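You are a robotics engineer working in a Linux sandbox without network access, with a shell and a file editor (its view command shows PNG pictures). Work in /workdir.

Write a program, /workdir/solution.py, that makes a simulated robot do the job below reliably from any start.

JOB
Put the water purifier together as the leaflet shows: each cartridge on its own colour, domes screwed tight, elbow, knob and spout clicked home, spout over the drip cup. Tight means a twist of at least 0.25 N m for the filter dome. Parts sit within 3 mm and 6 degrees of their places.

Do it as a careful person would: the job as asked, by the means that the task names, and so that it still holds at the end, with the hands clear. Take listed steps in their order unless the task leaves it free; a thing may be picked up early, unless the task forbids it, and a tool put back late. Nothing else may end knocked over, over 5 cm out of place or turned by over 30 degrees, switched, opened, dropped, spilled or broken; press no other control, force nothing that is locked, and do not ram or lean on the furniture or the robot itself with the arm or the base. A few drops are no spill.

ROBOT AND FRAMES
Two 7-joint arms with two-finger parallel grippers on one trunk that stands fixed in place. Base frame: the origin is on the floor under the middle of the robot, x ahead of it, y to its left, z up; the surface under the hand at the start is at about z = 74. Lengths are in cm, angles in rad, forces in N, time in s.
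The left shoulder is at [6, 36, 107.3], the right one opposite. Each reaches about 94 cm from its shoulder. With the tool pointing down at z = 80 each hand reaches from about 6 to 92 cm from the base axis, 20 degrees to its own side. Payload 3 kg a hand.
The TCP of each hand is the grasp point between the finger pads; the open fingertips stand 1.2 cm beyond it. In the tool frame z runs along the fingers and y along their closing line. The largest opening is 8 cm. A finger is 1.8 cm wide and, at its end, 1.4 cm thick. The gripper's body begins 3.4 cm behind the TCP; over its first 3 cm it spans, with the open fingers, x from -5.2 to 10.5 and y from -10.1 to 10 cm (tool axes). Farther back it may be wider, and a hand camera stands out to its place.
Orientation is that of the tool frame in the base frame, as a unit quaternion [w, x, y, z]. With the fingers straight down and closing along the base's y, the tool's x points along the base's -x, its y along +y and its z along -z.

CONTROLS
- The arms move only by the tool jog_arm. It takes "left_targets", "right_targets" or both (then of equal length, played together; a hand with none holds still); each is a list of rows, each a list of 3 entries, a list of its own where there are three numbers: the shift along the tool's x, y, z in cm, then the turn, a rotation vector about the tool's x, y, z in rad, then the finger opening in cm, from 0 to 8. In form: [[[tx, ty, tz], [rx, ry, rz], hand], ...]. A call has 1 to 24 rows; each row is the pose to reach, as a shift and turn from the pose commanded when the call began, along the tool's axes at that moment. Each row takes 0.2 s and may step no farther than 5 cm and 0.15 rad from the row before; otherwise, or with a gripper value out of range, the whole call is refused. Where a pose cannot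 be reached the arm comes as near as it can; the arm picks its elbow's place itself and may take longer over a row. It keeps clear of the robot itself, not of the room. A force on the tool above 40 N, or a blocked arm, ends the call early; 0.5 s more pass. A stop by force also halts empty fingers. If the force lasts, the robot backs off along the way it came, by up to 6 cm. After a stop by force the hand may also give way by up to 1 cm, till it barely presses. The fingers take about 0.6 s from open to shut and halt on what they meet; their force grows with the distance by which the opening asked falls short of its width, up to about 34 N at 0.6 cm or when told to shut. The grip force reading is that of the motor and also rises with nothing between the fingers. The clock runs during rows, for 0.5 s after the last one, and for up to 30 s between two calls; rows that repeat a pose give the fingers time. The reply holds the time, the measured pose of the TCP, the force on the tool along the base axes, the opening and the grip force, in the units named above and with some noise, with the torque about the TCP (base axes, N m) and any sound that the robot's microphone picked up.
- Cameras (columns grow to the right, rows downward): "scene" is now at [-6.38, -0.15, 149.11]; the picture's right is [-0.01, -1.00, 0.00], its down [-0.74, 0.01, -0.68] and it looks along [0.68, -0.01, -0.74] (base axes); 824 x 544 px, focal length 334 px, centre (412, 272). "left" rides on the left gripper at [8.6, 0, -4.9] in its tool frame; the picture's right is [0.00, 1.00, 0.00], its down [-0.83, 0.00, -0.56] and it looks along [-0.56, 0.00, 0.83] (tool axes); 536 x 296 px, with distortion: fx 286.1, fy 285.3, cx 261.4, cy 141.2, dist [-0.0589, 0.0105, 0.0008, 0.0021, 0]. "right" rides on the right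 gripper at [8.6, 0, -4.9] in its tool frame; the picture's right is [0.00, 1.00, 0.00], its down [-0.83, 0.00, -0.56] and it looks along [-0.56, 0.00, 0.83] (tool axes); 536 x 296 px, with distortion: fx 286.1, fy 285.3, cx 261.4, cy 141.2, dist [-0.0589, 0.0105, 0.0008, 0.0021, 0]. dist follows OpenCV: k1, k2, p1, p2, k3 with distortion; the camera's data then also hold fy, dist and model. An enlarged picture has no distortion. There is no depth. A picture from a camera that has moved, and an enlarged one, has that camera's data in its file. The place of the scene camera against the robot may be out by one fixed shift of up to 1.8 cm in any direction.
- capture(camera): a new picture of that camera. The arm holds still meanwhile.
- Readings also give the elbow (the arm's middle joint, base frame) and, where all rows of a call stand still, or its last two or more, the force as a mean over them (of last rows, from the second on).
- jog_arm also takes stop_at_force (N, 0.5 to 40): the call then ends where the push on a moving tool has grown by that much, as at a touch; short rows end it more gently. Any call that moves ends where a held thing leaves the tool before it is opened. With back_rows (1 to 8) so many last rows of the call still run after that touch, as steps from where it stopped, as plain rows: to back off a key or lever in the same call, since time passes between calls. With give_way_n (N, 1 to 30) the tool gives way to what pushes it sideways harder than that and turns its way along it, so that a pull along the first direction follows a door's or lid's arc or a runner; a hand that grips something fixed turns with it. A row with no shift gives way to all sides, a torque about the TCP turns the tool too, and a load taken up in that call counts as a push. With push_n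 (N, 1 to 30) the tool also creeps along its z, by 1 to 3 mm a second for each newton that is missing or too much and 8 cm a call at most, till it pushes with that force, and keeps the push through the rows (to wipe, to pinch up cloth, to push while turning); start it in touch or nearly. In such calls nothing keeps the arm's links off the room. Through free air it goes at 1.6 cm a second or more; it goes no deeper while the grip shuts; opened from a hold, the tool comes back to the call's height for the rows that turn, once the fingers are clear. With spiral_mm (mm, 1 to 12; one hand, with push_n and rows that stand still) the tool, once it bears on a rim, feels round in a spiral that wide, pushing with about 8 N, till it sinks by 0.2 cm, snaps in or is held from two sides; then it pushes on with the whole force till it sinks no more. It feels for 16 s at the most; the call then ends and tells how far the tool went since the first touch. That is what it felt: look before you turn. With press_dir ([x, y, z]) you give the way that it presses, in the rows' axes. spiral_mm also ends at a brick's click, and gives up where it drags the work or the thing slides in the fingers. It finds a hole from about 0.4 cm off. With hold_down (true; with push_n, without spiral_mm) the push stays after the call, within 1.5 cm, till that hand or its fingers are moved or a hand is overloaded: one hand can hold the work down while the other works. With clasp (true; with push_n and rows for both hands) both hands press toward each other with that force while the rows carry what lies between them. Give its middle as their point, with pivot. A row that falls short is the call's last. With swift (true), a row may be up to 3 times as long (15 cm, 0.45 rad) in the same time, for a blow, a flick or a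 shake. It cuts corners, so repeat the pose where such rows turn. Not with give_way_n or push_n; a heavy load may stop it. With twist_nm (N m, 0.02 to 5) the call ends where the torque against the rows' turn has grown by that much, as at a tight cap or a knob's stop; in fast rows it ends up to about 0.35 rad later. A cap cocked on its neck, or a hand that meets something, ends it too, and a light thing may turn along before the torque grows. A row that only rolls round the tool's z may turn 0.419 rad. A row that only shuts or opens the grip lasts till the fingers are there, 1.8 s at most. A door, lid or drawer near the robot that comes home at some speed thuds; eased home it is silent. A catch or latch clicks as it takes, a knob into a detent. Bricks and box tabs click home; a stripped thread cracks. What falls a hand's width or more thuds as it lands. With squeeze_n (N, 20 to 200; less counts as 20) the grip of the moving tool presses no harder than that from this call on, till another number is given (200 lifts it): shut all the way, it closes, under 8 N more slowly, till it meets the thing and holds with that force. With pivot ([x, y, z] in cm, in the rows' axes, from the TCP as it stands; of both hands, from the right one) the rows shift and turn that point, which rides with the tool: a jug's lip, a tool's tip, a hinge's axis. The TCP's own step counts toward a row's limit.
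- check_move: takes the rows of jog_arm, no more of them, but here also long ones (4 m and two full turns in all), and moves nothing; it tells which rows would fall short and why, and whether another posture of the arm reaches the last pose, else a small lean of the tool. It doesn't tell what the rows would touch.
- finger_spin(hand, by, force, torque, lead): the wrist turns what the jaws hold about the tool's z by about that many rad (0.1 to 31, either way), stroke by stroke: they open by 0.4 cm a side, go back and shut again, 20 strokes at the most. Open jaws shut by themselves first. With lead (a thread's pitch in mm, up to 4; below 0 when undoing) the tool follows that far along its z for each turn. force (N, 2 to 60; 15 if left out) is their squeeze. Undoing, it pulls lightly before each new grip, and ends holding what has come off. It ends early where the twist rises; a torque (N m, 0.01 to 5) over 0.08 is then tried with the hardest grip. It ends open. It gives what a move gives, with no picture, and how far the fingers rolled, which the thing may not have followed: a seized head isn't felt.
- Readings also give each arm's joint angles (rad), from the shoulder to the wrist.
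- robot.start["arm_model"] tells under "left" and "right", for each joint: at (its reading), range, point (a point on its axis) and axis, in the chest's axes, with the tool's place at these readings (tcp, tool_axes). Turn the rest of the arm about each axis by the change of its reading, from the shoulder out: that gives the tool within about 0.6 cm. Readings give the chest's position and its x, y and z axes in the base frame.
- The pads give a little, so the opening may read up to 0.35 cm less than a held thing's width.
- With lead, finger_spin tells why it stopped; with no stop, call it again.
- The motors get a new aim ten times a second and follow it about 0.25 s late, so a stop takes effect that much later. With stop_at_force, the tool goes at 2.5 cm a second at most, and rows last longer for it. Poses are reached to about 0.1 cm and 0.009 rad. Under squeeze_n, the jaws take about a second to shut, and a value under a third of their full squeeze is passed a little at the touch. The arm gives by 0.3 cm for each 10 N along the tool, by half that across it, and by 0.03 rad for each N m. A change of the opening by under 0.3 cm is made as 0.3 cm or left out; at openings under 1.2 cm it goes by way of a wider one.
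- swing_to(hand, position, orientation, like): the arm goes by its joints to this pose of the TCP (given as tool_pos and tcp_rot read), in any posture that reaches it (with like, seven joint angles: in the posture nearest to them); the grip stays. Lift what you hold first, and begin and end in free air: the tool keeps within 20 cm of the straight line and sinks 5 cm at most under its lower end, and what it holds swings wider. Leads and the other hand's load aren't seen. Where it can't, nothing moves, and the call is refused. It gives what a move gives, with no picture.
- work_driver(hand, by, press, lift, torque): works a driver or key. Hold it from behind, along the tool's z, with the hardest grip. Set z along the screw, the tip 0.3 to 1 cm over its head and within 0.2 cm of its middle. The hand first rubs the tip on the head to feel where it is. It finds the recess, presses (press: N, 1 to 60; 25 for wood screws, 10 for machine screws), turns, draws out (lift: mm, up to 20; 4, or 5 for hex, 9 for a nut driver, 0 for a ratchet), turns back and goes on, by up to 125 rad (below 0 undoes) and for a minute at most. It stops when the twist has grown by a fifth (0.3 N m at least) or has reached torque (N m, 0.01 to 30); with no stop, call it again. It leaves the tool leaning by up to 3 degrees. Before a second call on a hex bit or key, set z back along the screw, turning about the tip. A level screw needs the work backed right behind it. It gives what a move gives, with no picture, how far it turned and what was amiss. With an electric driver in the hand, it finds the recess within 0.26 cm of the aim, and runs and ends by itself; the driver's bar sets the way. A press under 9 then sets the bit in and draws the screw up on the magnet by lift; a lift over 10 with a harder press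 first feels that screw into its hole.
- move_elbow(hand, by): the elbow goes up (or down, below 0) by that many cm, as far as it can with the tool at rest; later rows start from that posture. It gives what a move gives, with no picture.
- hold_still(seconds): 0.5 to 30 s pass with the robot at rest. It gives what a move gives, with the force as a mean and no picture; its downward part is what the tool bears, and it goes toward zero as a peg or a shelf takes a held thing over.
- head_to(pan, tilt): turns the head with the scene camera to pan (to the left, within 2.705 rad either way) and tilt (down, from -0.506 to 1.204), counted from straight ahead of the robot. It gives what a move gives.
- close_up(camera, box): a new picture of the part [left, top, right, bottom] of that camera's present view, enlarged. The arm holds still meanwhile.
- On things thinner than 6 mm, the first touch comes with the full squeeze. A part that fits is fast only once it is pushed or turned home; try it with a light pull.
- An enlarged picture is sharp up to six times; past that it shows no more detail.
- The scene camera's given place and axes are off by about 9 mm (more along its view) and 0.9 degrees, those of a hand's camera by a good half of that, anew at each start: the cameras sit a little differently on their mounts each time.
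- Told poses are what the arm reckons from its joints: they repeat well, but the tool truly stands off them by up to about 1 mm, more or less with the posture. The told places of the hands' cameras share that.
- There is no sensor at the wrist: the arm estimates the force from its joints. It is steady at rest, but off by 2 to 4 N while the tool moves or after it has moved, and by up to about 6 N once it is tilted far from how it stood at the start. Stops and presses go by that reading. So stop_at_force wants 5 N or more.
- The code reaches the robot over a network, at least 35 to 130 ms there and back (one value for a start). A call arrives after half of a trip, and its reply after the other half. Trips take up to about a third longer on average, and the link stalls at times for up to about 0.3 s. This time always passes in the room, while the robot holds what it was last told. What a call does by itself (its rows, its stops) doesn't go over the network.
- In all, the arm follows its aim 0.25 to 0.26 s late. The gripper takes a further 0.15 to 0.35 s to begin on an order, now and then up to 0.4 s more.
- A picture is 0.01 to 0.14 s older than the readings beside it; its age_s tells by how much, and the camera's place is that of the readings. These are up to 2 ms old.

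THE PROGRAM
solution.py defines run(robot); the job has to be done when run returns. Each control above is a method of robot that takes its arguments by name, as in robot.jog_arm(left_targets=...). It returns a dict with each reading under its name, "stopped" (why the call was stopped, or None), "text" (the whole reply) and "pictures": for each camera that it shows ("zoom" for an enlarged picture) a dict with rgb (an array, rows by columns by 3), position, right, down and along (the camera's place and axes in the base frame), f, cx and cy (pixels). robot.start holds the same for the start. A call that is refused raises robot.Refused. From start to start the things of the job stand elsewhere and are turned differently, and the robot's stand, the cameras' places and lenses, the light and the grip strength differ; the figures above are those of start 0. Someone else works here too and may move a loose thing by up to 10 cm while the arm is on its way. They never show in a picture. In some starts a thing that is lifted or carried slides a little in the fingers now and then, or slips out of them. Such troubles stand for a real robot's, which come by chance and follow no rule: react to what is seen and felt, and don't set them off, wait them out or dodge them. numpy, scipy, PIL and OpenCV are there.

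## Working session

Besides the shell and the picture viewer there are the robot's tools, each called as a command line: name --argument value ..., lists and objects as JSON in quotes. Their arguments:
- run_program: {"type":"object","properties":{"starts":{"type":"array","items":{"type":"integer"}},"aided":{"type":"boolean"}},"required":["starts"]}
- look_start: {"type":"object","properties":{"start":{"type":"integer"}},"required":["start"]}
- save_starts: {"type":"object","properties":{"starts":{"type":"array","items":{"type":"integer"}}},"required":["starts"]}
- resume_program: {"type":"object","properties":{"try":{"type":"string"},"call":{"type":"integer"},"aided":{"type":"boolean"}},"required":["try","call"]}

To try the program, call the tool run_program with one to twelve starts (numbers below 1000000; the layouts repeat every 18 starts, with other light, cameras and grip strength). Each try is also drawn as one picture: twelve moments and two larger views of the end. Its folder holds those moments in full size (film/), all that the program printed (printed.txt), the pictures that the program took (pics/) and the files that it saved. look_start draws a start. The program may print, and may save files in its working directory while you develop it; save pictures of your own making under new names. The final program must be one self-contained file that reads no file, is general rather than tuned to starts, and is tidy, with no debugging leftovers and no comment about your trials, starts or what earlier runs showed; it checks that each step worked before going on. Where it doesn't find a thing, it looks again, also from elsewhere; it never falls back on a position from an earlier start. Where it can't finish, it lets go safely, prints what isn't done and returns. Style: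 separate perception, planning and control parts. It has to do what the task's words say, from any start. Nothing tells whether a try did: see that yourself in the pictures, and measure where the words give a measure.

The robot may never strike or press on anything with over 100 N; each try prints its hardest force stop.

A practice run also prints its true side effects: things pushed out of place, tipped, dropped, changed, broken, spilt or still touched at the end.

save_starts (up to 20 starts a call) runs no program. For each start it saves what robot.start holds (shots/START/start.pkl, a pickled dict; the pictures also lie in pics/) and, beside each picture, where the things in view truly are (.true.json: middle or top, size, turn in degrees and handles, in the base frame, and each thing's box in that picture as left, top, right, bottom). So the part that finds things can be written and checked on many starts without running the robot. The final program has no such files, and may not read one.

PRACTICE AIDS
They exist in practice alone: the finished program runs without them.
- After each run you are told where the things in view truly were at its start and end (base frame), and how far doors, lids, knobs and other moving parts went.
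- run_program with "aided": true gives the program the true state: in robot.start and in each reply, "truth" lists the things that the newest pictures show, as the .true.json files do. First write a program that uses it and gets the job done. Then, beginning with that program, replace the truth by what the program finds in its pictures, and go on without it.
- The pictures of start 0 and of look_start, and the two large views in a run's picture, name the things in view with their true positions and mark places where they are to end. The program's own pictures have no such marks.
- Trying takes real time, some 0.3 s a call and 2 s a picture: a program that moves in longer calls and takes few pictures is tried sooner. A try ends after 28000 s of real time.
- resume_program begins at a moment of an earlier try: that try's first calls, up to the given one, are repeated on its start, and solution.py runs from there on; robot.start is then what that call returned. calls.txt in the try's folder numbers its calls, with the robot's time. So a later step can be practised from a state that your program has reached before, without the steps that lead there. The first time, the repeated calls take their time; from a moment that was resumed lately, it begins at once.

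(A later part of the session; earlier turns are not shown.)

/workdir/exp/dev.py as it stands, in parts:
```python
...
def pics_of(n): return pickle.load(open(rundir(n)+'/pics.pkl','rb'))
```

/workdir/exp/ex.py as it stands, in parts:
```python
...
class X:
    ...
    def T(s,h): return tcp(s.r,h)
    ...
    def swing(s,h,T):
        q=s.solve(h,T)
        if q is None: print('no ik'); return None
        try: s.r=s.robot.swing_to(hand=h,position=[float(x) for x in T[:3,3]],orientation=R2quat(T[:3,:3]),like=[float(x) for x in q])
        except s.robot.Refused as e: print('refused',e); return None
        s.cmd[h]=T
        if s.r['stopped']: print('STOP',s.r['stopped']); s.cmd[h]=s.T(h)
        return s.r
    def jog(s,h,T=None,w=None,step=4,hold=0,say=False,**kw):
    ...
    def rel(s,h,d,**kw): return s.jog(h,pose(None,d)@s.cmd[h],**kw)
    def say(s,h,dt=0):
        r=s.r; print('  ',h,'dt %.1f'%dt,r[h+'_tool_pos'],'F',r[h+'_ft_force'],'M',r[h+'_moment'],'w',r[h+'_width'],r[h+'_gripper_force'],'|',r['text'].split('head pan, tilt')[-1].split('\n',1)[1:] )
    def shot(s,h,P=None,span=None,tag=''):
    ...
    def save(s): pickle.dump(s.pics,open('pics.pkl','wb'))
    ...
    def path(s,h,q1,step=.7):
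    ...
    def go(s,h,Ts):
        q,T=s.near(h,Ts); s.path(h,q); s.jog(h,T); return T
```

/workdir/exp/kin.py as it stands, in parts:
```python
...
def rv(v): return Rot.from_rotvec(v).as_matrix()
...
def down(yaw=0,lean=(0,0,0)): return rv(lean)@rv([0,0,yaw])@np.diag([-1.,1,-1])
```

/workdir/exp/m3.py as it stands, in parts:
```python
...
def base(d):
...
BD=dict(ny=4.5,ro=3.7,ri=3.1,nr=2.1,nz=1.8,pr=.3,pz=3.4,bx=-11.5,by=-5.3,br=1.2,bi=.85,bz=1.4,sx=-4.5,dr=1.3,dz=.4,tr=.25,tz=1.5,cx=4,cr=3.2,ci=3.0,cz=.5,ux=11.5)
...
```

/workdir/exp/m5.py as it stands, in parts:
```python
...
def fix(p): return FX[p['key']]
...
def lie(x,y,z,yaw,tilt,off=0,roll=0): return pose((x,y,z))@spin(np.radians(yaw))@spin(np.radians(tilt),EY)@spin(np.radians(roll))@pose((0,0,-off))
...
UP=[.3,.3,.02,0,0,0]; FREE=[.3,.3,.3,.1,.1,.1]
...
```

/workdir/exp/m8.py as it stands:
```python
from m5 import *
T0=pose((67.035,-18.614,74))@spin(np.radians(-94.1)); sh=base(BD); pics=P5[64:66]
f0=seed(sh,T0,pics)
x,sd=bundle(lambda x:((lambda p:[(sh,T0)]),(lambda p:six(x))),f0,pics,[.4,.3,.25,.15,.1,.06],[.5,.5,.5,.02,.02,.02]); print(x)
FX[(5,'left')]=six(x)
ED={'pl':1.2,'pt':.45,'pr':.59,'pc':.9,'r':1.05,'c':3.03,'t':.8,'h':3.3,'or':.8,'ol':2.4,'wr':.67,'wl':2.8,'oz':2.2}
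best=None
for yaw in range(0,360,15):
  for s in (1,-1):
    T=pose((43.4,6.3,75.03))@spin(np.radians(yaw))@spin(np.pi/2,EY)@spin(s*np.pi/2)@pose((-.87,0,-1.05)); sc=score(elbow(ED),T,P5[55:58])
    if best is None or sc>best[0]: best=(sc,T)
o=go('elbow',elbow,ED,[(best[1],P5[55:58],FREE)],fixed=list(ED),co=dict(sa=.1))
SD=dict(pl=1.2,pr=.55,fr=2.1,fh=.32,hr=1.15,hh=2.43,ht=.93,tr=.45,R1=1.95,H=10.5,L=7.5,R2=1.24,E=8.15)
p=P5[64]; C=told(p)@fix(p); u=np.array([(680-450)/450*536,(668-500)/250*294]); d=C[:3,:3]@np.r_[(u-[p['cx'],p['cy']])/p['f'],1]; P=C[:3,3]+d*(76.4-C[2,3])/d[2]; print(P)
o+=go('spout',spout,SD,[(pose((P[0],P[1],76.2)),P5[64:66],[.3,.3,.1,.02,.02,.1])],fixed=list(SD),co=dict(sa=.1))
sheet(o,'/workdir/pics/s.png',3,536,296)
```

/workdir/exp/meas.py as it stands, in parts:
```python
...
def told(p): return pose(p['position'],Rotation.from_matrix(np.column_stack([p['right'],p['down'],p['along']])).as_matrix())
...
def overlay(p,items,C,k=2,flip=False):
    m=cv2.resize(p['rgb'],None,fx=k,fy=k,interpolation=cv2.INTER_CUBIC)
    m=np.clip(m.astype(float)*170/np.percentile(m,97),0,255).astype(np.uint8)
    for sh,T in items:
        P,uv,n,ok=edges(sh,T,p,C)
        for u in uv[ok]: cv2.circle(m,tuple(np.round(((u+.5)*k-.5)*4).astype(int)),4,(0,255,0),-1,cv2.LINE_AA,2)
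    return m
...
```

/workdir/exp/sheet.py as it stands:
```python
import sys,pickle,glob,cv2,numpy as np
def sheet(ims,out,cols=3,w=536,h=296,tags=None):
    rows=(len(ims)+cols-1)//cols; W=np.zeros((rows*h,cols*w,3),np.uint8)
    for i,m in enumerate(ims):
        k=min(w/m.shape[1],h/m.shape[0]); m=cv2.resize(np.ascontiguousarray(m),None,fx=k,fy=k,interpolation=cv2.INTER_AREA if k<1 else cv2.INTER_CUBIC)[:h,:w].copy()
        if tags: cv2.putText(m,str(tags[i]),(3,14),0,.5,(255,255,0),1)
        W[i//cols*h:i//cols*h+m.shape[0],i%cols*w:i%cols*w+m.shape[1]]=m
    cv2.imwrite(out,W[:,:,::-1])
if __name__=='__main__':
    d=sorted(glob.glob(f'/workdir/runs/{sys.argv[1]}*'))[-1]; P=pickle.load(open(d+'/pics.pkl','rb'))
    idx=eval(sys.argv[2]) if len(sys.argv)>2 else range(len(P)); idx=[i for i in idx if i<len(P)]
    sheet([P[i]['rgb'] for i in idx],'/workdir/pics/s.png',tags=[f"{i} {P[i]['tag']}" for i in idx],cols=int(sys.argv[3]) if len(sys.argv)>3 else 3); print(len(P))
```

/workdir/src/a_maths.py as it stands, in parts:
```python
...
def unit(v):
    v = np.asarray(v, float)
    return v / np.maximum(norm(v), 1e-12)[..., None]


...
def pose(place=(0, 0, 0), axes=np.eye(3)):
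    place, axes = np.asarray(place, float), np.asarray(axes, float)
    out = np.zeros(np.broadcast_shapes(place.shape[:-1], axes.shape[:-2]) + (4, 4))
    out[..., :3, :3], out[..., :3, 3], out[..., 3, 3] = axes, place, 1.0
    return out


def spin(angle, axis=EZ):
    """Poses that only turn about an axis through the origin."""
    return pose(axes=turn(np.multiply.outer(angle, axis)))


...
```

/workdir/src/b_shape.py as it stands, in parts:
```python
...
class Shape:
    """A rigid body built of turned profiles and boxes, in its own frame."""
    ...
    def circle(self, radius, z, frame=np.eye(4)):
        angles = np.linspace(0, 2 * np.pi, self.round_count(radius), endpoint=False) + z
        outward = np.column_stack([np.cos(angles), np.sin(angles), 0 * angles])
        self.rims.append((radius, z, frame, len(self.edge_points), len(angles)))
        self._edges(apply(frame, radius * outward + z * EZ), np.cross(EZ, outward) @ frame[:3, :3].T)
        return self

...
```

View /workdir/pics/s.png

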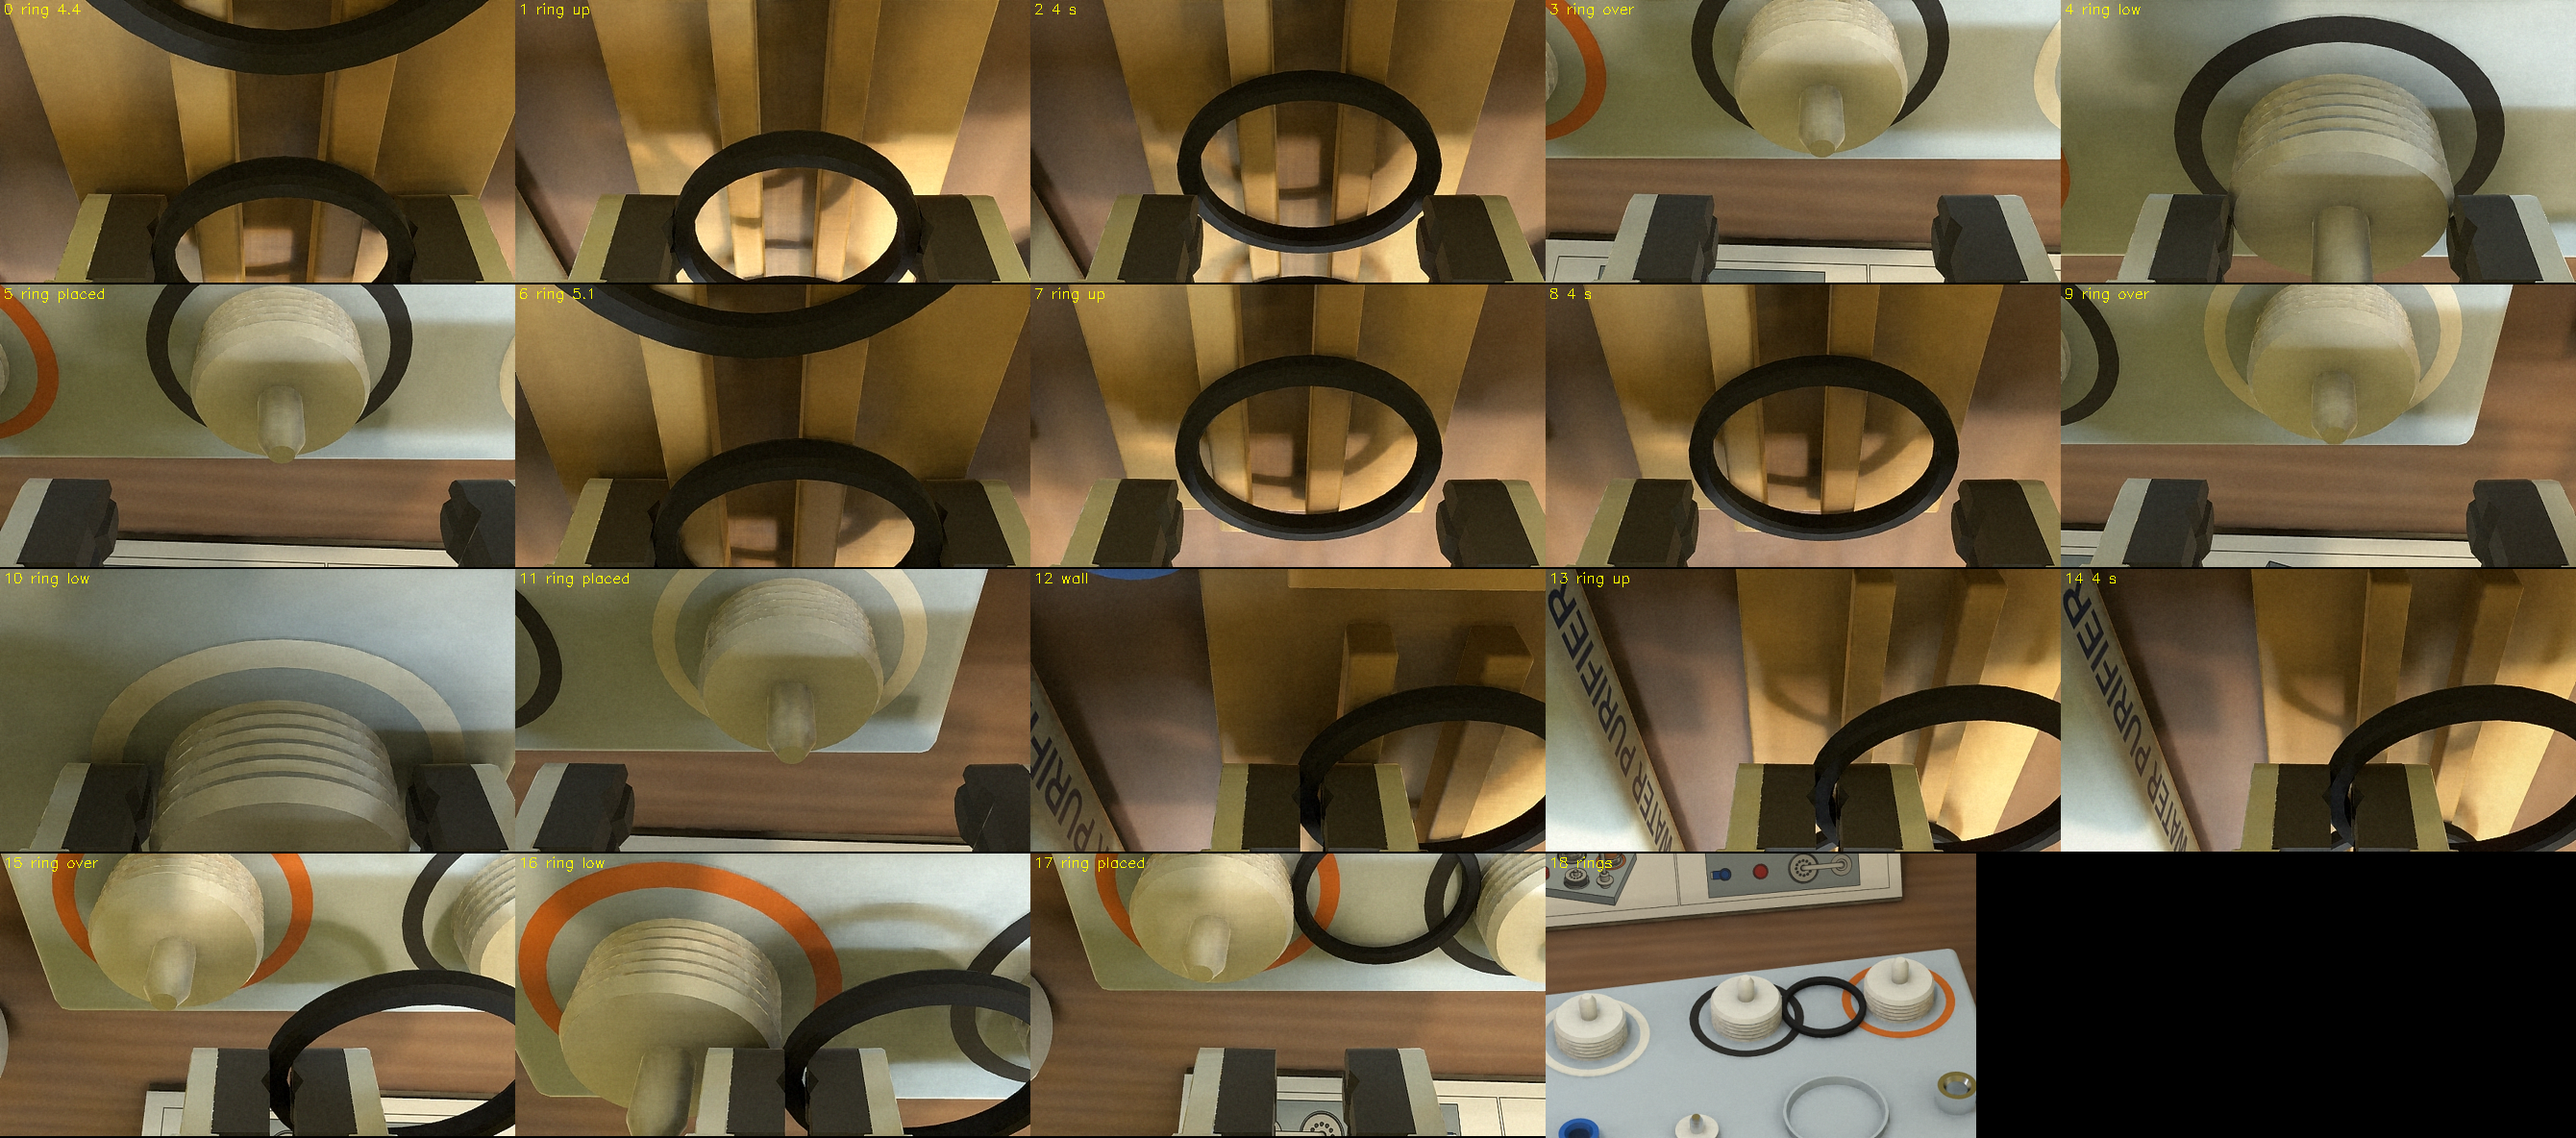

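```bash
cd /workdir
cd exp && python3 - <<'E'
exec(open('m8.py').read().split('ED=')[0])
p=P5[64]; C=told(p)@fix(p); u=np.array([(681.5-450)/450*536,(588.5-500)/250*296]); d=C[:3,:3]@np.r_[(u-[p['cx'],p['cy']])/p['f'],1]; P=C[:3,3]+d*(76.2-C[2,3])/d[2]; print(P)
go('hole',lambda d:Shape('h').circle(d['r'],0),dict(r=.62),[(pose(P),P5[64:66],[.3,.3,.1,0,0,0])])
E
cd .. && cat > solution.py <<'E'
import sys; sys.path.insert(0,'/workdir/exp')
from ex import *
B=pose(rv([0,0,np.radians(-94.1)]),[67.035,-18.614,74])
def b(x,y,z): return (B@[x,y,z,1])[:3]
YB=np.radians(-4.1)
def up(d): return pose(None,[0,0,d])
def run(robot):
    x=X(robot); h='right'
    def probe(n,d=.1,lim=25):
        for i in range(n):
            r=x.rel(h,[0,0,-d],hold=1); x.say(h)
            if abs(r[h+'_ft_force'][2])>lim or r['stopped']: break
    def own(tag): 
        r=robot.close_up(camera=h,box=[110,130,410,296]); p=r['pictures']['zoom']; p.update(cam=h,tag=tag,tool={k:x.T(k) for k in x.A},width={k:x.r[k+'_width'] for k in x.A}); x.pics.append(p)
    def sc(P,tag,span=12): x.shot('scene',P,span,tag)
    x.swing('left',pose(down(),[35,45,112])); x.shot('scene'); x.pics.pop()
    R=down(np.radians(-97)+np.pi); ux=np.array([np.cos(np.radians(-97)),np.sin(np.radians(-97)),0]); uy=np.cross([0,0,1],ux); C=np.array([50.69,-11.335,0])
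    x.swing(h,pose(R,C+[0,0,88]))
    for k,dx,dy in ((0,0,0),(-1,.25,0),(1,0,.25)):
        print('RING',dx,dy)
        x.jog(h,pose(R,C+7.5*k*ux+2.55*uy+[0,0,84]),w=2); x.rel(h,[0,0,77.5-84]); x.rel(h,[0,0,-.75]); x.jog(h,w=0,hold=4)
        x.rel(h,[0,0,8]);x.jog(h,pose(down(YB),b(10*k+2.55+dx,4.5+dy,9)))
        x.jog(h,pose(down(YB),b(10*k+2.55+dx,4.5+dy,6.3))); x.rel(h,[0,0,-.45],say=True); own('ring low')
        x.jog(h,w=1.3,hold=4,say=True); x.rel(h,[0,0,4]); own('ring placed'); x.rel(h,[0,0,6])
    print('KNOB')
    x.jog(h,pose(down(),[44,-25.4,84]),w=4.2); x.rel(h,[0,0,76-84]); x.jog(h,w=0,hold=4,say=True); x.rel(h,[0,0,9]); x.jog(h,pose(down(YB),b(-4.5,-5.3,8)));  own('knob')
    x.rel(h,[0,0,-2.6]); probe(16,.15,26); sc(b(-4.5,-5.3,4),'knob',6); x.jog(h,w=4.2,hold=4,say=True); x.rel(h,[0,0,6]); own('knob placed')
    print('SPOUT')
    x.rel(h,[0,0,8]); x.jog(h,pose(down(),[72.35,3.86,93]),w=3); x.rel(h,[0,0,76.15+9.3-93]); x.jog(h,w=0,hold=4,say=True); own('spout'); probe(4,-.4); x.rel(h,[0,0,8])
    x.jog(h,pose(down(YB+np.pi/2),b(11.2,-5.3,18))); own('spout over'); x.rel(h,[0,0,-3.4]); probe(18,.15,26); sc(b(11.5,-5.3,5),'spout',6)
    for a in(.05,.1,.2,0): x.jog(h,pose(down(YB+np.pi/2+a),b(11.2,-5.3,x.T(h)[2,3]-74)),say=True)
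    probe(4,-.12,8); x.jog(h,w=3,hold=4,say=True); x.rel(h,[0,0,8]); sc(b(11.5,-5.3,5),'spout',6)
    print('ELBOW')
    a=unit([-.959,.284,0]); e=unit([.283,.954,0]); O=np.array([44.071,5.216,75.0]); E=pose(np.column_stack([e,np.cross(a,e),a]),O)
    z=unit(-a-[0,0,1]); xx=unit(-a+[0,0,1]); G=pose(np.column_stack([xx,np.cross(z,xx),z]),O+2.2*a+.875*e+.3*xx-.5*z); g=np.linalg.inv(E)@G
    x.jog(h,pose(down(),[45,-5,100]),w=5.2); h='left'; x.swing('right',pose(down(),[45,-35,105])); x.jog(h,w=5.2); x.go(h,[up(16)@G]); x.jog(h,G@up(-4)); x.jog(h,G,step=1,say=True); x.jog(h,w=0,hold=4,say=True); own('elbow'); x.rel(h,[0,0,22],say=True); own('elbow')
    H=np.array([65.36,3.9,76.2]); T=x.go(h,[pose(rv([0,0,np.radians(y)]),H+[0,0,20])@g for y in (-90,)]); print(T); x.rel(h,[0,0,-17]); own('elbow over'); x.rel(h,[0,0,-1.7]); probe(10,.2,8)
    x.jog(h,w=5.2,hold=4,say=True); x.jog(h,x.cmd[h]@up(-5)); own('elbow in hole'); x.save()
E
```

```text
n 1096 med|e| 0.019870272565298264
[ 0.396 -0.73   0.785 -0.005 -0.009 -0.009]
[65.305  3.917 76.2  ]
hole {'r': 0.65}
     at [65.354  3.94  76.15 ] z [ 0. -0.  1.] x [ 1. -0. -0.]
```

```bash
cd /workdir && python3 - <<'E'
s=open('solution.py').read()
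i=s.index("    H=np.array([65.36")
s=s[:i]+'''    T=x.go(h,[B@pose(None,[-11.5,-5.3,4.2+20])@g]); print(T); x.rel(h,[0,0,-17]); own('elbow over'); x.rel(h,[0,0,-1.7]); probe(10,.15,5)
    x.jog(h,w=5.2,hold=4,say=True); x.jog(h,x.cmd[h]@up(-5)); own('elbow in hole'); x.save(); x.rel(h,[0,0,14])
    x.go(h,[pose(down(YB),b(-11.5,-5.3,20))]); own('elbow'); x.jog(h,w=0,hold=3); x.rel(h,[0,0,-9.8]); probe(20,.15,28); x.rel(h,[0,0,3]); own('pushed')
    x.jog(h,pose(down(YB+np.pi/2),b(-11.5,-5.3,11)),w=4); x.rel(h,[0,0,-4.5]); x.jog(h,w=0,hold=4,say=True)
    for a in(.05,.1,.2,.4,0): x.jog(h,pose(down(YB+np.pi/2+a),b(-11.5,-5.3,6.5)),say=True)
    probe(10,-.12,25); own('pulled'); x.save()
'''
open('solution.py','w').write(s)
E
```

```text
(no output)
```

run_program --starts '[2]' --aided true

```text
start 2: the program ran to its end; ended at 211 s after 186 calls; force stops 1, the hardest at 40 N; side effects: none; picture: runs/011_start2/film.png
truly, at the start (base frame, cm): purifier base middle [67.0, -18.6, 77.1], turned -94.0 degrees; sealing ring middle [51.6, -3.9, 75.7], turned -97.0 degrees; sediment cartridge middle [53.0, 14.5, 78.2], turned -60.0 degrees; cartridge stopper middle [43.1, -4.1, 75.3], turned 176.0 degrees; sealing ring middle [50.8, -11.4, 75.7], turned -97.0 degrees; carbon cartridge middle [55.4, 6.6, 78.2], turned -165.0 degrees; cartridge stopper middle [40.9, -41.4, 75.3], turned -132.0 degrees; sealing ring middle [49.9, -18.8, 75.7], turned -97.0 degrees; mineral cartridge middle [67.2, 14.5, 78.2], turned -165.0 degrees; cartridge stopper middle [54.2, -25.7, 75.3], turned -98.0 degrees; drip cup middle [61.2, -53.1, 74.9], turned 4.0 degrees; drip grid middle [38.5, -50.4, 75.1], turned -1.0 degrees; filter dome middle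 [47.2, -52.4, 76.7], turned -125.0 degrees; filter dome middle [65.2, -43.5, 76.7], turned -118.0 degrees; filter dome middle [78.6, -44.4, 76.7], turned -165.0 degrees; hose elbow middle [43.4, 6.3, 75.0], turned -107.0 degrees
truly, at the end (base frame, cm): purifier base middle [67.0, -18.6, 77.1], turned -94.0 degrees; sealing ring middle [72.3, -8.9, 77.0], turned 176.0 degrees; cartridge stopper middle [43.1, -4.1, 75.3], turned 176.0 degrees; sealing ring middle [71.5, -19.0, 77.0], turned 176.0 degrees; carbon cartridge middle [55.4, 6.6, 78.2], turned -165.0 degrees; cartridge stopper middle [40.9, -41.4, 75.3], turned -132.0 degrees; sealing ring middle [70.7, -28.8, 77.0], turned 177.0 degrees; mineral cartridge middle [67.2, 14.5, 78.2], turned -165.0 degrees; cartridge stopper middle [54.2, -25.7, 75.3], turned -98.0 degrees; drip cup middle [61.2, -53.1, 74.9], turned 4.0 degrees; drip grid middle [38.5, -50.4, 75.1], turned -1.0 degrees; filter dome middle [47.2, -52.4, 76.7], turned -125.0 degrees; filter dome middle [65.2, -43.5, 76.7], turned -118.0 degrees; filter dome middle [78.6, -44.4, 76.7], turned -165.0 degrees; curved spout middle [61.2, -26.6, 83.2], turned -95.0 degrees; tap knob middle [64.6, -14.6, 78.2], turned 70.0 degrees
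0.0 [62.53, -6.77, 81.5] F [0.6, -1.5, -0.4] M [0.34, 0.0, 0.16] w 0.0 22.6 | ['stops so far: 1, the hardest at 40 N']
   left dt 0.0 [62.54, -6.76, 81.38] F [0.7, -1.1, -0.3] M [0.28, -0.06, 0.06] w 0.0 22.8 | ['stops so far: 1, the hardest at 40 N']
   left dt 0.0 [62.54, -6.76, 81.23] F [0.8, -1.2, -0.4] M [0.22, 0.01, 0.06] w 0.0 22.7 | ['stops so far: 1, the hardest at 40 N']
   left dt 2.0 [62.6, -6.74, 80.45] F [0.4, 0.0, -1.6] M [-0.01, -0.01, 0.05] w 0.0 25.2 | ['stops so far: 1, the hardest at 40 N']
   left dt 0.8 [62.6, -6.74, 80.46] F [0.9, 0.3, -1.4] M [0.02, 0.0, -0.11] w 0.0 25.8 | ['stops so far: 1, the hardest at 40 N']
   left dt 0.8 [62.59, -6.79, 80.47] F [1.0, -0.4, -1.3] M [0.2, 0.13, -0.04] w 0.0 25.4 | ['stops so far: 1, the hardest at 40 N']
   left dt 0.8 [62.61, -6.74, 80.47] F [1.3, 0.0, -2.3] M [0.01, 0.16, -0.05] w 0.0 26.3 | ['stops so far: 1, the hardest at 40 N']
   left dt 1.0 [62.61, -6.83, 80.49] F [1.2, 0.1, -1.9] M [0.19, 0.05, -0.08] w 0.0 25.1 | ['stops so far: 1, the hardest at 40 N']
   left dt 1.2 [62.58, -6.76, 80.53] F [0.9, -0.2, -1.1] M [0.09, 0.03, -0.12] w 0.0 25.8 | ['stops so far: 1, the hardest at 40 N']
   left dt 0.0 [62.58, -6.79, 80.63] F [0.9, -0.4, -1.2] M [0.06, -0.01, -0.12] w 0.0 25.3 | ['stops so far: 1, the hardest at 40 N']
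   left dt 0.0 [62.57, -6.8, 80.74] F [0.6, -0.3, -1.1] M [0.0, -0.02, -0.11] w 0.0 25.8 | ['stops so far: 1, the hardest at 40 N']
   left dt 0.0 [62.59, -6.8, 80.85] F [0.6, -0.4, -1.0] M [0.11, -0.04, -0.1] w 0.0 26.4 | ['stops so far: 1, the hardest at 40 N']
   left dt 0.0 [62.57, -6.78, 80.98] F [0.7, -0.1, -1.1] M [0.06, 0.03, -0.13] w 0.0 25.8 | ['stops so far: 1, the hardest at 40 N']
   left dt 0.0 [62.57, -6.8, 81.08] F [1.0, -0.4, -1.1] M [0.04, 0.08, -0.15] w 0.0 25.8 | ['stops so far: 1, the hardest at 40 N']
   left dt 0.0 [62.57, -6.78, 81.22] F [1.0, -0.3, -1.1] M [0.16, 0.09, -0.12] w 0.0 25.6 | ['stops so far: 1, the hardest at 40 N']
   left dt 0.0 [62.57, -6.78, 81.3] F [1.0, -0.2, -0.9] M [0.06, 0.05, -0.18] w 0.0 25.8 | ['stops so far: 1, the hardest at 40 N']
   left dt 0.0 [62.55, -6.78, 81.47] F [1.1, -0.3, -0.9] M [0.04, 0.11, -0.18] w 0.0 25.6 | ['stops so far: 1, the hardest at 40 N']
   left dt 0.0 [62.55, -6.77, 81.57] F [0.7, -0.5, -1.1] M [0.0, 0.07, -0.13] w 0.0 25.9 | ['stops so far: 1, the hardest at 40 N']
   left dt 0.0 [62.56, -6.78, 81.7] F [0.5, -0.6, -1.2] M [0.01, 0.03, -0.11] w 0.0 25.8 | ['stops so far: 1, the hardest at 40 N']
```

```bash
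cd /workdir && cut -c1-330 runs/011_start2/printed.txt | sed 's/stops so far: 1, the hardest at 40 N//; s/^ *right dt/R/; s/^ *left dt/L/' | head -88; python3 exp/sheet.py 011 "range(20)" 5
```

```text
RING 0 0
R 0.8 [71.35, -21.47, 79.87] F [-0.5, -2.3, 0.4] M [0.37, 0.08, -0.06] w 0.44 32.8 | []
R 2.1 [71.35, -21.56, 79.86] F [-1.2, -4.8, 0.0] M [0.42, 0.0, -0.03] w 1.3 0.0 | []
RING 0.25 0
R 0.8 [72.02, -11.73, 79.9] F [-1.0, -4.0, -1.7] M [0.4, 0.05, 0.14] w 0.44 33.1 | []
R 2.0 [72.01, -11.73, 79.85] F [-1.1, -4.0, -1.5] M [0.36, 0.02, 0.14] w 1.34 0.1 | []
RING 0 0.25
R 0.7 [70.86, -31.5, 79.88] F [-2.1, -2.2, 1.7] M [0.28, -0.06, 0.03] w 0.44 33.5 | []
R 2.3 [70.86, -31.53, 79.88] F [-2.1, -2.7, 1.6] M [0.25, -0.07, 0.04] w 1.33 0.0 | []
KNOB
R 2.0 [43.99, -25.4, 76.0] F [-1.1, -1.3, 1.3] M [0.12, 0.14, 0.01] w 2.87 32.8 | []
R 1.1 [62.12, -13.82, 79.91] F [-0.4, -0.9, -0.1] M [0.1, 0.1, 0.09] w 2.85 33.4 | ['\nstopped in row 1 (right hand): the force on the tool passed its limit at 40 N (the readings are from after the stop); the commanded pose is now the measured one']
R 0.0 [62.12, -13.8, 79.9] F [-0.4, -0.9, 2.3] M [0.12, 0.14, 0.05] w 2.85 32.9 | ['']
R 0.0 [62.12, -13.8, 79.9] F [-1.6, -1.4, 4.7] M [0.1, 0.16, 0.06] w 2.85 33.3 | ['']
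R 0.0 [62.13, -13.8, 79.9] F [-3.3, -2.2, 8.9] M [0.09, 0.22, 0.06] w 2.85 33.4 | ['']
R 0.0 [62.13, -13.8, 79.9] F [-4.2, -2.4, 11.1] M [0.07, 0.23, 0.06] w 2.85 32.9 | ['']
R 0.0 [62.13, -13.8, 79.9] F [-6.0, -3.1, 15.4] M [0.07, 0.26, 0.06] w 2.85 33.3 | ['']
R 0.0 [62.13, -13.8, 79.9] F [-6.8, -3.5, 17.4] M [0.07, 0.28, 0.06] w 2.85 33.2 | ['']
R 0.0 [62.14, -13.8, 79.9] F [-8.6, -4.1, 21.7] M [0.05, 0.32, 0.07] w 2.85 33.2 | ['']
R 0.0 [62.16, -13.8, 79.89] F [-9.1, -4.5, 23.5] M [0.05, 0.35, 0.07] w 2.85 33.1 | ['']
R 0.0 [62.17, -13.79, 79.86] F [-8.0, -5.3, 27.1] M [0.05, 0.35, 0.08] w 2.85 33.2 | ['']
R 2.6 [62.24, -13.85, 79.84] F [-0.4, -1.7, -0.8] M [0.12, 0.1, 0.13] w 4.15 0.1 | ['']
SPOUT
R 2.0 [72.26, 3.92, 85.43] F [-0.4, -1.6, 1.0] M [0.1, 0.11, 0.01] w 1.0 32.9 | ['']
R 0.0 [72.32, 3.93, 85.8] F [-0.5, -2.1, -0.9] M [0.14, 0.05, 0.01] w 1.0 33.0 | ['']
R 0.0 [72.31, 3.91, 86.24] F [-1.0, -1.2, -0.8] M [0.09, -0.01, 0.03] w 1.0 32.4 | ['']
R 0.0 [72.28, 3.91, 86.63] F [-1.0, -1.7, -1.1] M [0.15, -0.14, 0.01] w 1.0 32.8 | ['']
R 0.0 [72.29, 3.9, 87.03] F [-0.8, -1.6, -1.1] M [0.12, -0.06, -0.04] w 1.0 32.8 | ['']
R 0.0 [60.86, -29.34, 88.51] F [-0.1, -1.8, 0.3] M [0.34, 0.29, 0.04] w 1.0 33.1 | ['']
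R 0.0 [60.9, -29.33, 88.31] F [-0.5, -2.0, 0.1] M [0.36, 0.25, 0.02] w 1.0 32.7 | ['']
R 0.0 [60.89, -29.34, 88.2] F [-0.2, -2.0, 0.1] M [0.36, 0.29, 0.02] w 1.0 32.9 | ['']
R 0.0 [60.9, -29.35, 88.03] F [0.0, -1.8, 0.3] M [0.23, 0.21, 0.02] w 1.0 33.6 | ['']
R 0.0 [60.88, -29.36, 87.87] F [-0.3, -1.5, 0.9] M [0.21, 0.21, -0.01] w 1.0 33.1 | ['']
R 0.0 [60.88, -29.38, 87.73] F [-0.4, -1.6, 0.9] M [0.12, 0.27, 0.02] w 1.0 33.2 | ['']
R 0.0 [60.88, -29.36, 87.61] F [-0.5, -1.5, 1.3] M [0.18, 0.29, 0.01] w 1.0 32.8 | ['']
R 0.0 [60.91, -29.35, 87.58] F [-0.7, -1.5, 4.3] M [0.14, 0.3, 0.06] w 1.0 33.2 | ['']
R 0.0 [60.99, -29.37, 87.57] F [-1.7, -1.9, 8.1] M [0.14, 0.29, 0.05] w 1.0 33.2 | ['']
R 0.0 [60.98, -29.35, 87.56] F [-1.4, -2.4, 9.5] M [0.02, 0.24, 0.03] w 1.0 33.1 | ['']
R 0.0 [60.98, -29.33, 87.55] F [-1.4, -2.7, 11.4] M [0.0, 0.27, 0.05] w 1.0 33.1 | ['']
R 0.0 [61.01, -29.29, 87.54] F [-2.5, -2.9, 15.2] M [-0.05, 0.29, 0.05] w 1.0 32.5 | ['']
R 0.0 [61.04, -29.32, 87.53] F [-2.5, -1.7, 17.1] M [-0.04, 0.34, 0.05] w 1.0 32.7 | ['']
R 0.0 [61.03, -29.45, 87.42] F [-5.3, -4.1, 19.4] M [0.22, 0.27, 0.15] w 1.0 33.3 | ['heard: snap\n']
R 0.0 [61.03, -29.45, 87.42] F [-7.0, -5.9, 21.5] M [0.24, 0.26, 0.18] w 1.0 33.1 | ['']
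R 0.0 [61.03, -29.45, 87.41] F [-8.7, -6.0, 25.7] M [0.23, 0.28, 0.19] w 1.0 33.1 | ['']
R 0.0 [61.03, -29.45, 87.41] F [-6.6, -6.6, 27.0] M [0.16, 0.29, 0.21] w 1.0 33.4 | ['']
R 0.9 [61.03, -29.46, 87.42] F [2.7, -2.8, -0.3] M [0.24, 0.3, 0.02] w 1.0 33.5 | ['']
R 0.8 [61.04, -29.49, 87.42] F [3.0, -3.7, 0.4] M [0.28, 0.47, 0.02] w 1.0 33.5 | ['']
R 0.7 [61.05, -29.54, 87.43] F [4.5, -4.6, 0.0] M [0.42, 0.49, -0.11] w 1.07 32.8 | ['']
R 1.0 [61.0, -29.46, 87.42] F [2.4, -2.4, -3.2] M [0.28, 0.22, 0.22] w 1.0 33.2 | ['']
R 0.0 [60.99, -29.46, 87.42] F [3.5, -3.2, -5.0] M [0.31, 0.18, 0.17] w 1.0 32.6 | ['']
R 0.0 [60.98, -29.46, 87.42] F [3.8, -2.8, -7.2] M [0.33, 0.15, 0.12] w 1.0 33.3 | ['']
R 0.0 [60.91, -29.42, 87.43] F [3.1, -2.2, -8.5] M [0.35, 0.14, 0.12] w 1.0 32.8 | ['']
R 2.5 [60.92, -29.42, 87.43] F [-0.6, -1.1, -0.5] M [0.4, 0.1, 0.19] w 3.0 0.0 | ['']
ELBOW
   path 3 dt 5.4 dq 0.016 [-0.941 -0.637  1.707  2.847 -0.283 -0.496 -2.114]
L 1.0 [41.8, 6.8, 87.92] F [-0.5, -0.8, -0.9] M [0.02, -0.3, -0.1] w 5.2 0.1 | ['']
L 2.2 [41.81, 6.81, 87.91] F [-0.5, -0.8, -0.8] M [0.02, -0.3, -0.1] w 0.0 25.7 | ['']
L 1.9 [41.86, 6.65, 109.91] F [0.2, -0.4, 0.0] M [0.03, -0.13, -0.21] w 0.0 26.2 | ['']
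   path 5 dt 7.9 dq 0.036 [-1.262 -1.159  1.787  1.892  1.201  0.469  0.04 ]
[[ -0.705   0.071   0.705  61.944]
 [  0.051   0.997  -0.051  -7.597]
 [ -0.707  -0.     -0.707 100.541]
 [  0.      0.      0.      1.   ]]
L 0.0 [61.97, -7.63, 81.68] F [0.4, 0.3, 0.3] M [0.04, -0.1, -0.07] w 0.0 25.7 | ['']
L 0.0 [61.95, -7.63, 81.59] F [0.4, 0.4, 0.4] M [0.02, -0.11, -0.11] w 0.0 25.7 | ['']
L 0.0 [61.94, -7.65, 81.37] F [0.4, 0.5, 0.8] M [0.06, -0.03, -0.11] w 0.0 25.6 | ['']
L 0.0 [61.94, -7.64, 81.28] F [0.4, 0.6, 0.7] M [0.05, 0.01, -0.14] w 0.0 25.8 | ['']
L 0.0 [61.96, -7.64, 81.03] F [-0.1, 0.8, 0.3] M [0.04, -0.1, -0.18] w 0.0 26.0 | ['']
L 0.0 [61.94, -7.66, 80.94] F [-0.1, 0.6, 0.4] M [0.13, -0.06, -0.21] w 0.0 25.9 | ['']
L 0.0 [61.92, -7.65, 80.71] F [0.1, 0.6, 0.5] M [0.14, -0.11, -0.07] w 0.0 25.5 | ['']
L 0.0 [61.94, -7.61, 80.59] F [-0.4, 0.6, 0.6] M [0.1, -0.18, -0.25] w 0.0 25.9 | ['']
L 0.0 [61.95, -7.63, 80.47] F [-0.3, 0.6, 0.5] M [0.04, -0.21, -0.19] w 0.0 25.4 | ['']
L 0.0 [61.94, -7.61, 80.35] F [-0.3, 0.3, 0.6] M [0.05, -0.15, -0.12] w 0.0 25.6 | ['']
L 2.2 [61.94, -7.61, 80.26] F [-0.1, 0.3, 0.6] M [-0.04, -0.21, -0.14] w 5.23 0.0 | ['']
   path 2 dt 2.9 dq 0.02 [-1.653 -1.208  1.775  1.431  1.182  1.429  0.051]
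L 0.0 [62.61, -6.71, 84.07] F [0.8, -0.9, -0.4] M [0.02, 0.07, -0.16] w 0.0 22.8 | ['']
L 0.0 [62.61, -6.75, 83.88] F [0.6, -0.7, -0.2] M [0.06, 0.16, -0.03] w 0.0 22.7 | ['']
L 0.0 [62.64, -6.72, 83.77] F [0.6, -0.5, -0.6] M [0.1, 0.1, 0.07] w 0.0 23.2 | ['']
L 0.0 [62.52, -6.73, 83.66] F [0.7, -0.1, -1.1] M [0.06, 0.12, 0.14] w 0.0 22.8 | ['']
L 0.0 [62.54, -6.73, 83.41] F [0.7, -0.5, -1.3] M [0.13, -0.03, -0.04] w 0.0 22.6 | ['']
L 0.0 [62.52, -6.75, 83.3] F [1.0, -0.7, -0.8] M [0.2, 0.04, -0.15] w 0.0 22.8 | ['']
L 0.0 [62.53, -6.73, 83.17] F [1.2, -0.8, -0.8] M [0.25, 0.11, 0.03] w 0.0 22.3 | ['']
L 0.0 [62.53, -6.77, 83.02] F [1.3, -0.8, -0.6] M [0.21, 0.03, 0.08] w 0.0 23.1 | ['']
L 0.0 [62.54, -6.73, 82.8] F [1.1, -0.7, -0.5] M [0.16, 0.07, 0.01] w 0.0 22.5 | ['']
L 0.0 [62.53, -6.73, 82.74] F [1.2, -0.9, -0.4] M [0.13, 0.12, 0.06] w 0.0 22.9 | ['']
L 0.0 [62.53, -6.74, 82.52] F [1.2, -1.1, -0.2] M [0.17, 0.22, 0.06] w 0.0 22.5 | ['']
L 0.0 [62.54, -6.76, 82.42] F [1.0, -1.1, -0.4] M [0.19, 0.11, 0.01] w 0.0 22.4 | ['']
L 0.0 [62.53, -6.76, 82.27] F [0.8, -1.0, -0.4] M [0.18, 0.05, 0.0] w 0.0 22.4 | ['']
20
```

View /workdir/pics/s.png

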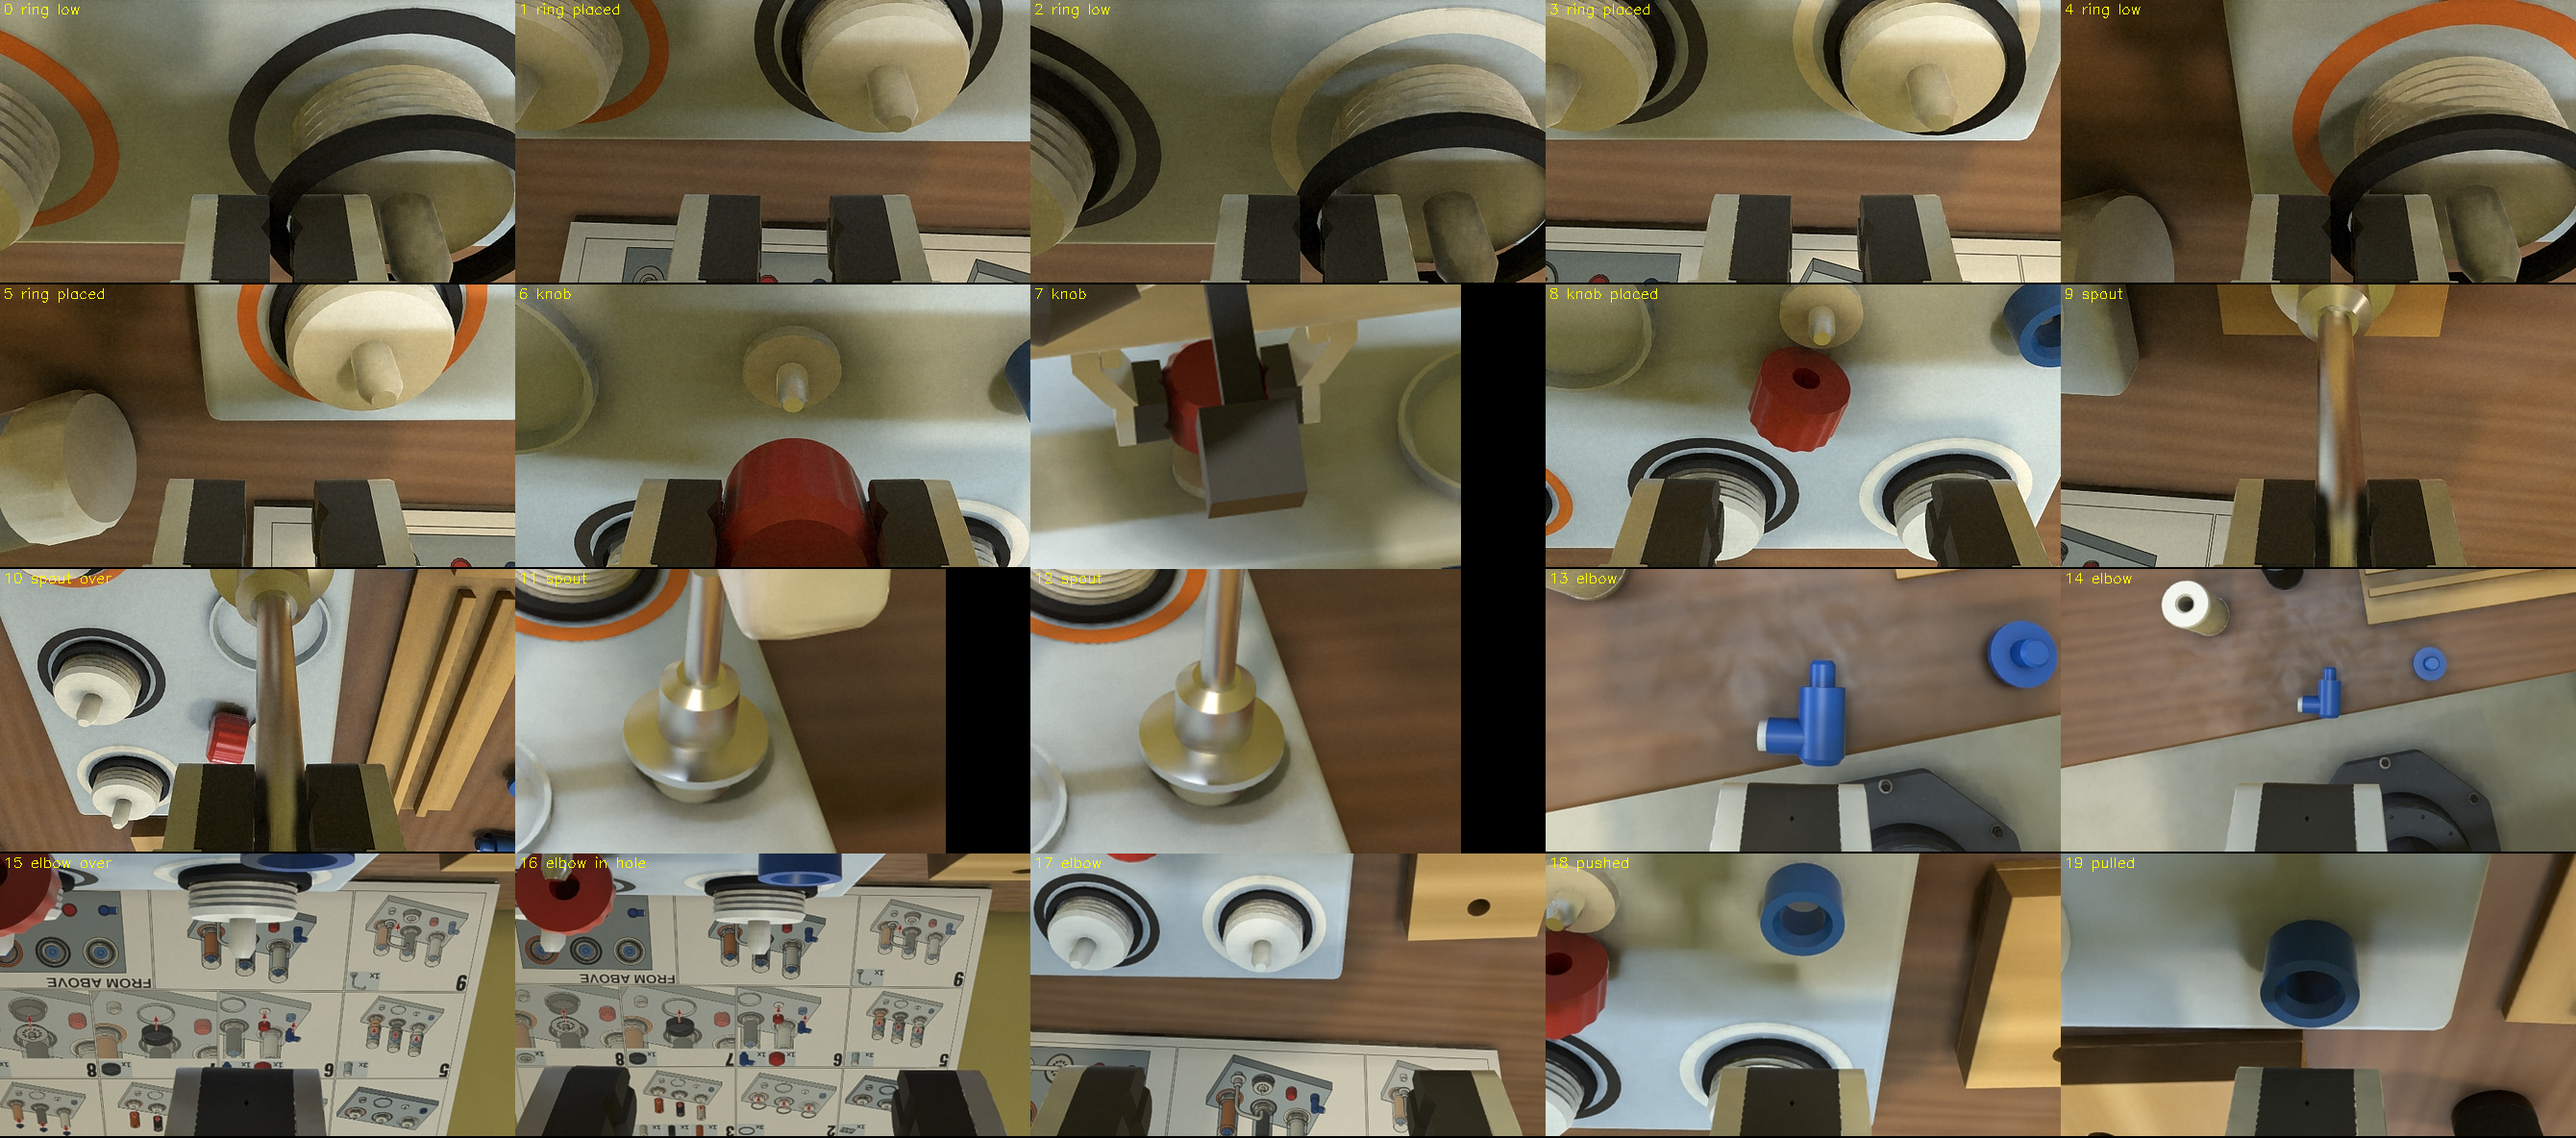

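```bash
cd /workdir
cd exp && cat > m9.py <<'E'
from m5 import *
P=pics_of(11)
for p in P: p['key']=(5,p['cam'])
p=P[6]; T=p['tool']['right']
o=go('knob',knob,dict(r=1.46,c=1.75,t=1.17,h=1.95),[(pose(T[:3,3]-[0,0,1.4]),[p],[.3,.3,.3,.1,.1,0])],fixed=('r','c','t','h'),co=dict(sx=.2,tilt=.1)); print(T[:3,3])
T0=pose((67.035,-18.614,74))@spin(np.radians(-94.1))
o+=[overlay(p,[(base(BD),T0)],told(p)@fix(p))]
o+=go('knob',knob,dict(r=1.46,c=1.75,t=1.17,h=1.95),[(lie(43.9,-25.8,74.6,0,0),P5[47:49],UP)],co=dict(sx=.5,n=1000))
sheet(o,'/workdir/pics/s.png',2,800,440)
E
python3 m9.py
```

```text
knob {'r': 1.46, 'c': 1.75, 't': 1.17, 'h': 1.95}
     at [ 62.506 -13.814  80.514] z [-0.31   0.041  0.95 ] x [0.865 0.427 0.264]
[ 62.09 -13.78  81.96]
knob {'r': 1.45, 'c': 1.75, 't': 1.17, 'h': 1.87}
     at [ 44.03  -25.396  74.597] z [-0.  0.  1.] x [ 0.978 -0.21   0.   ]
```

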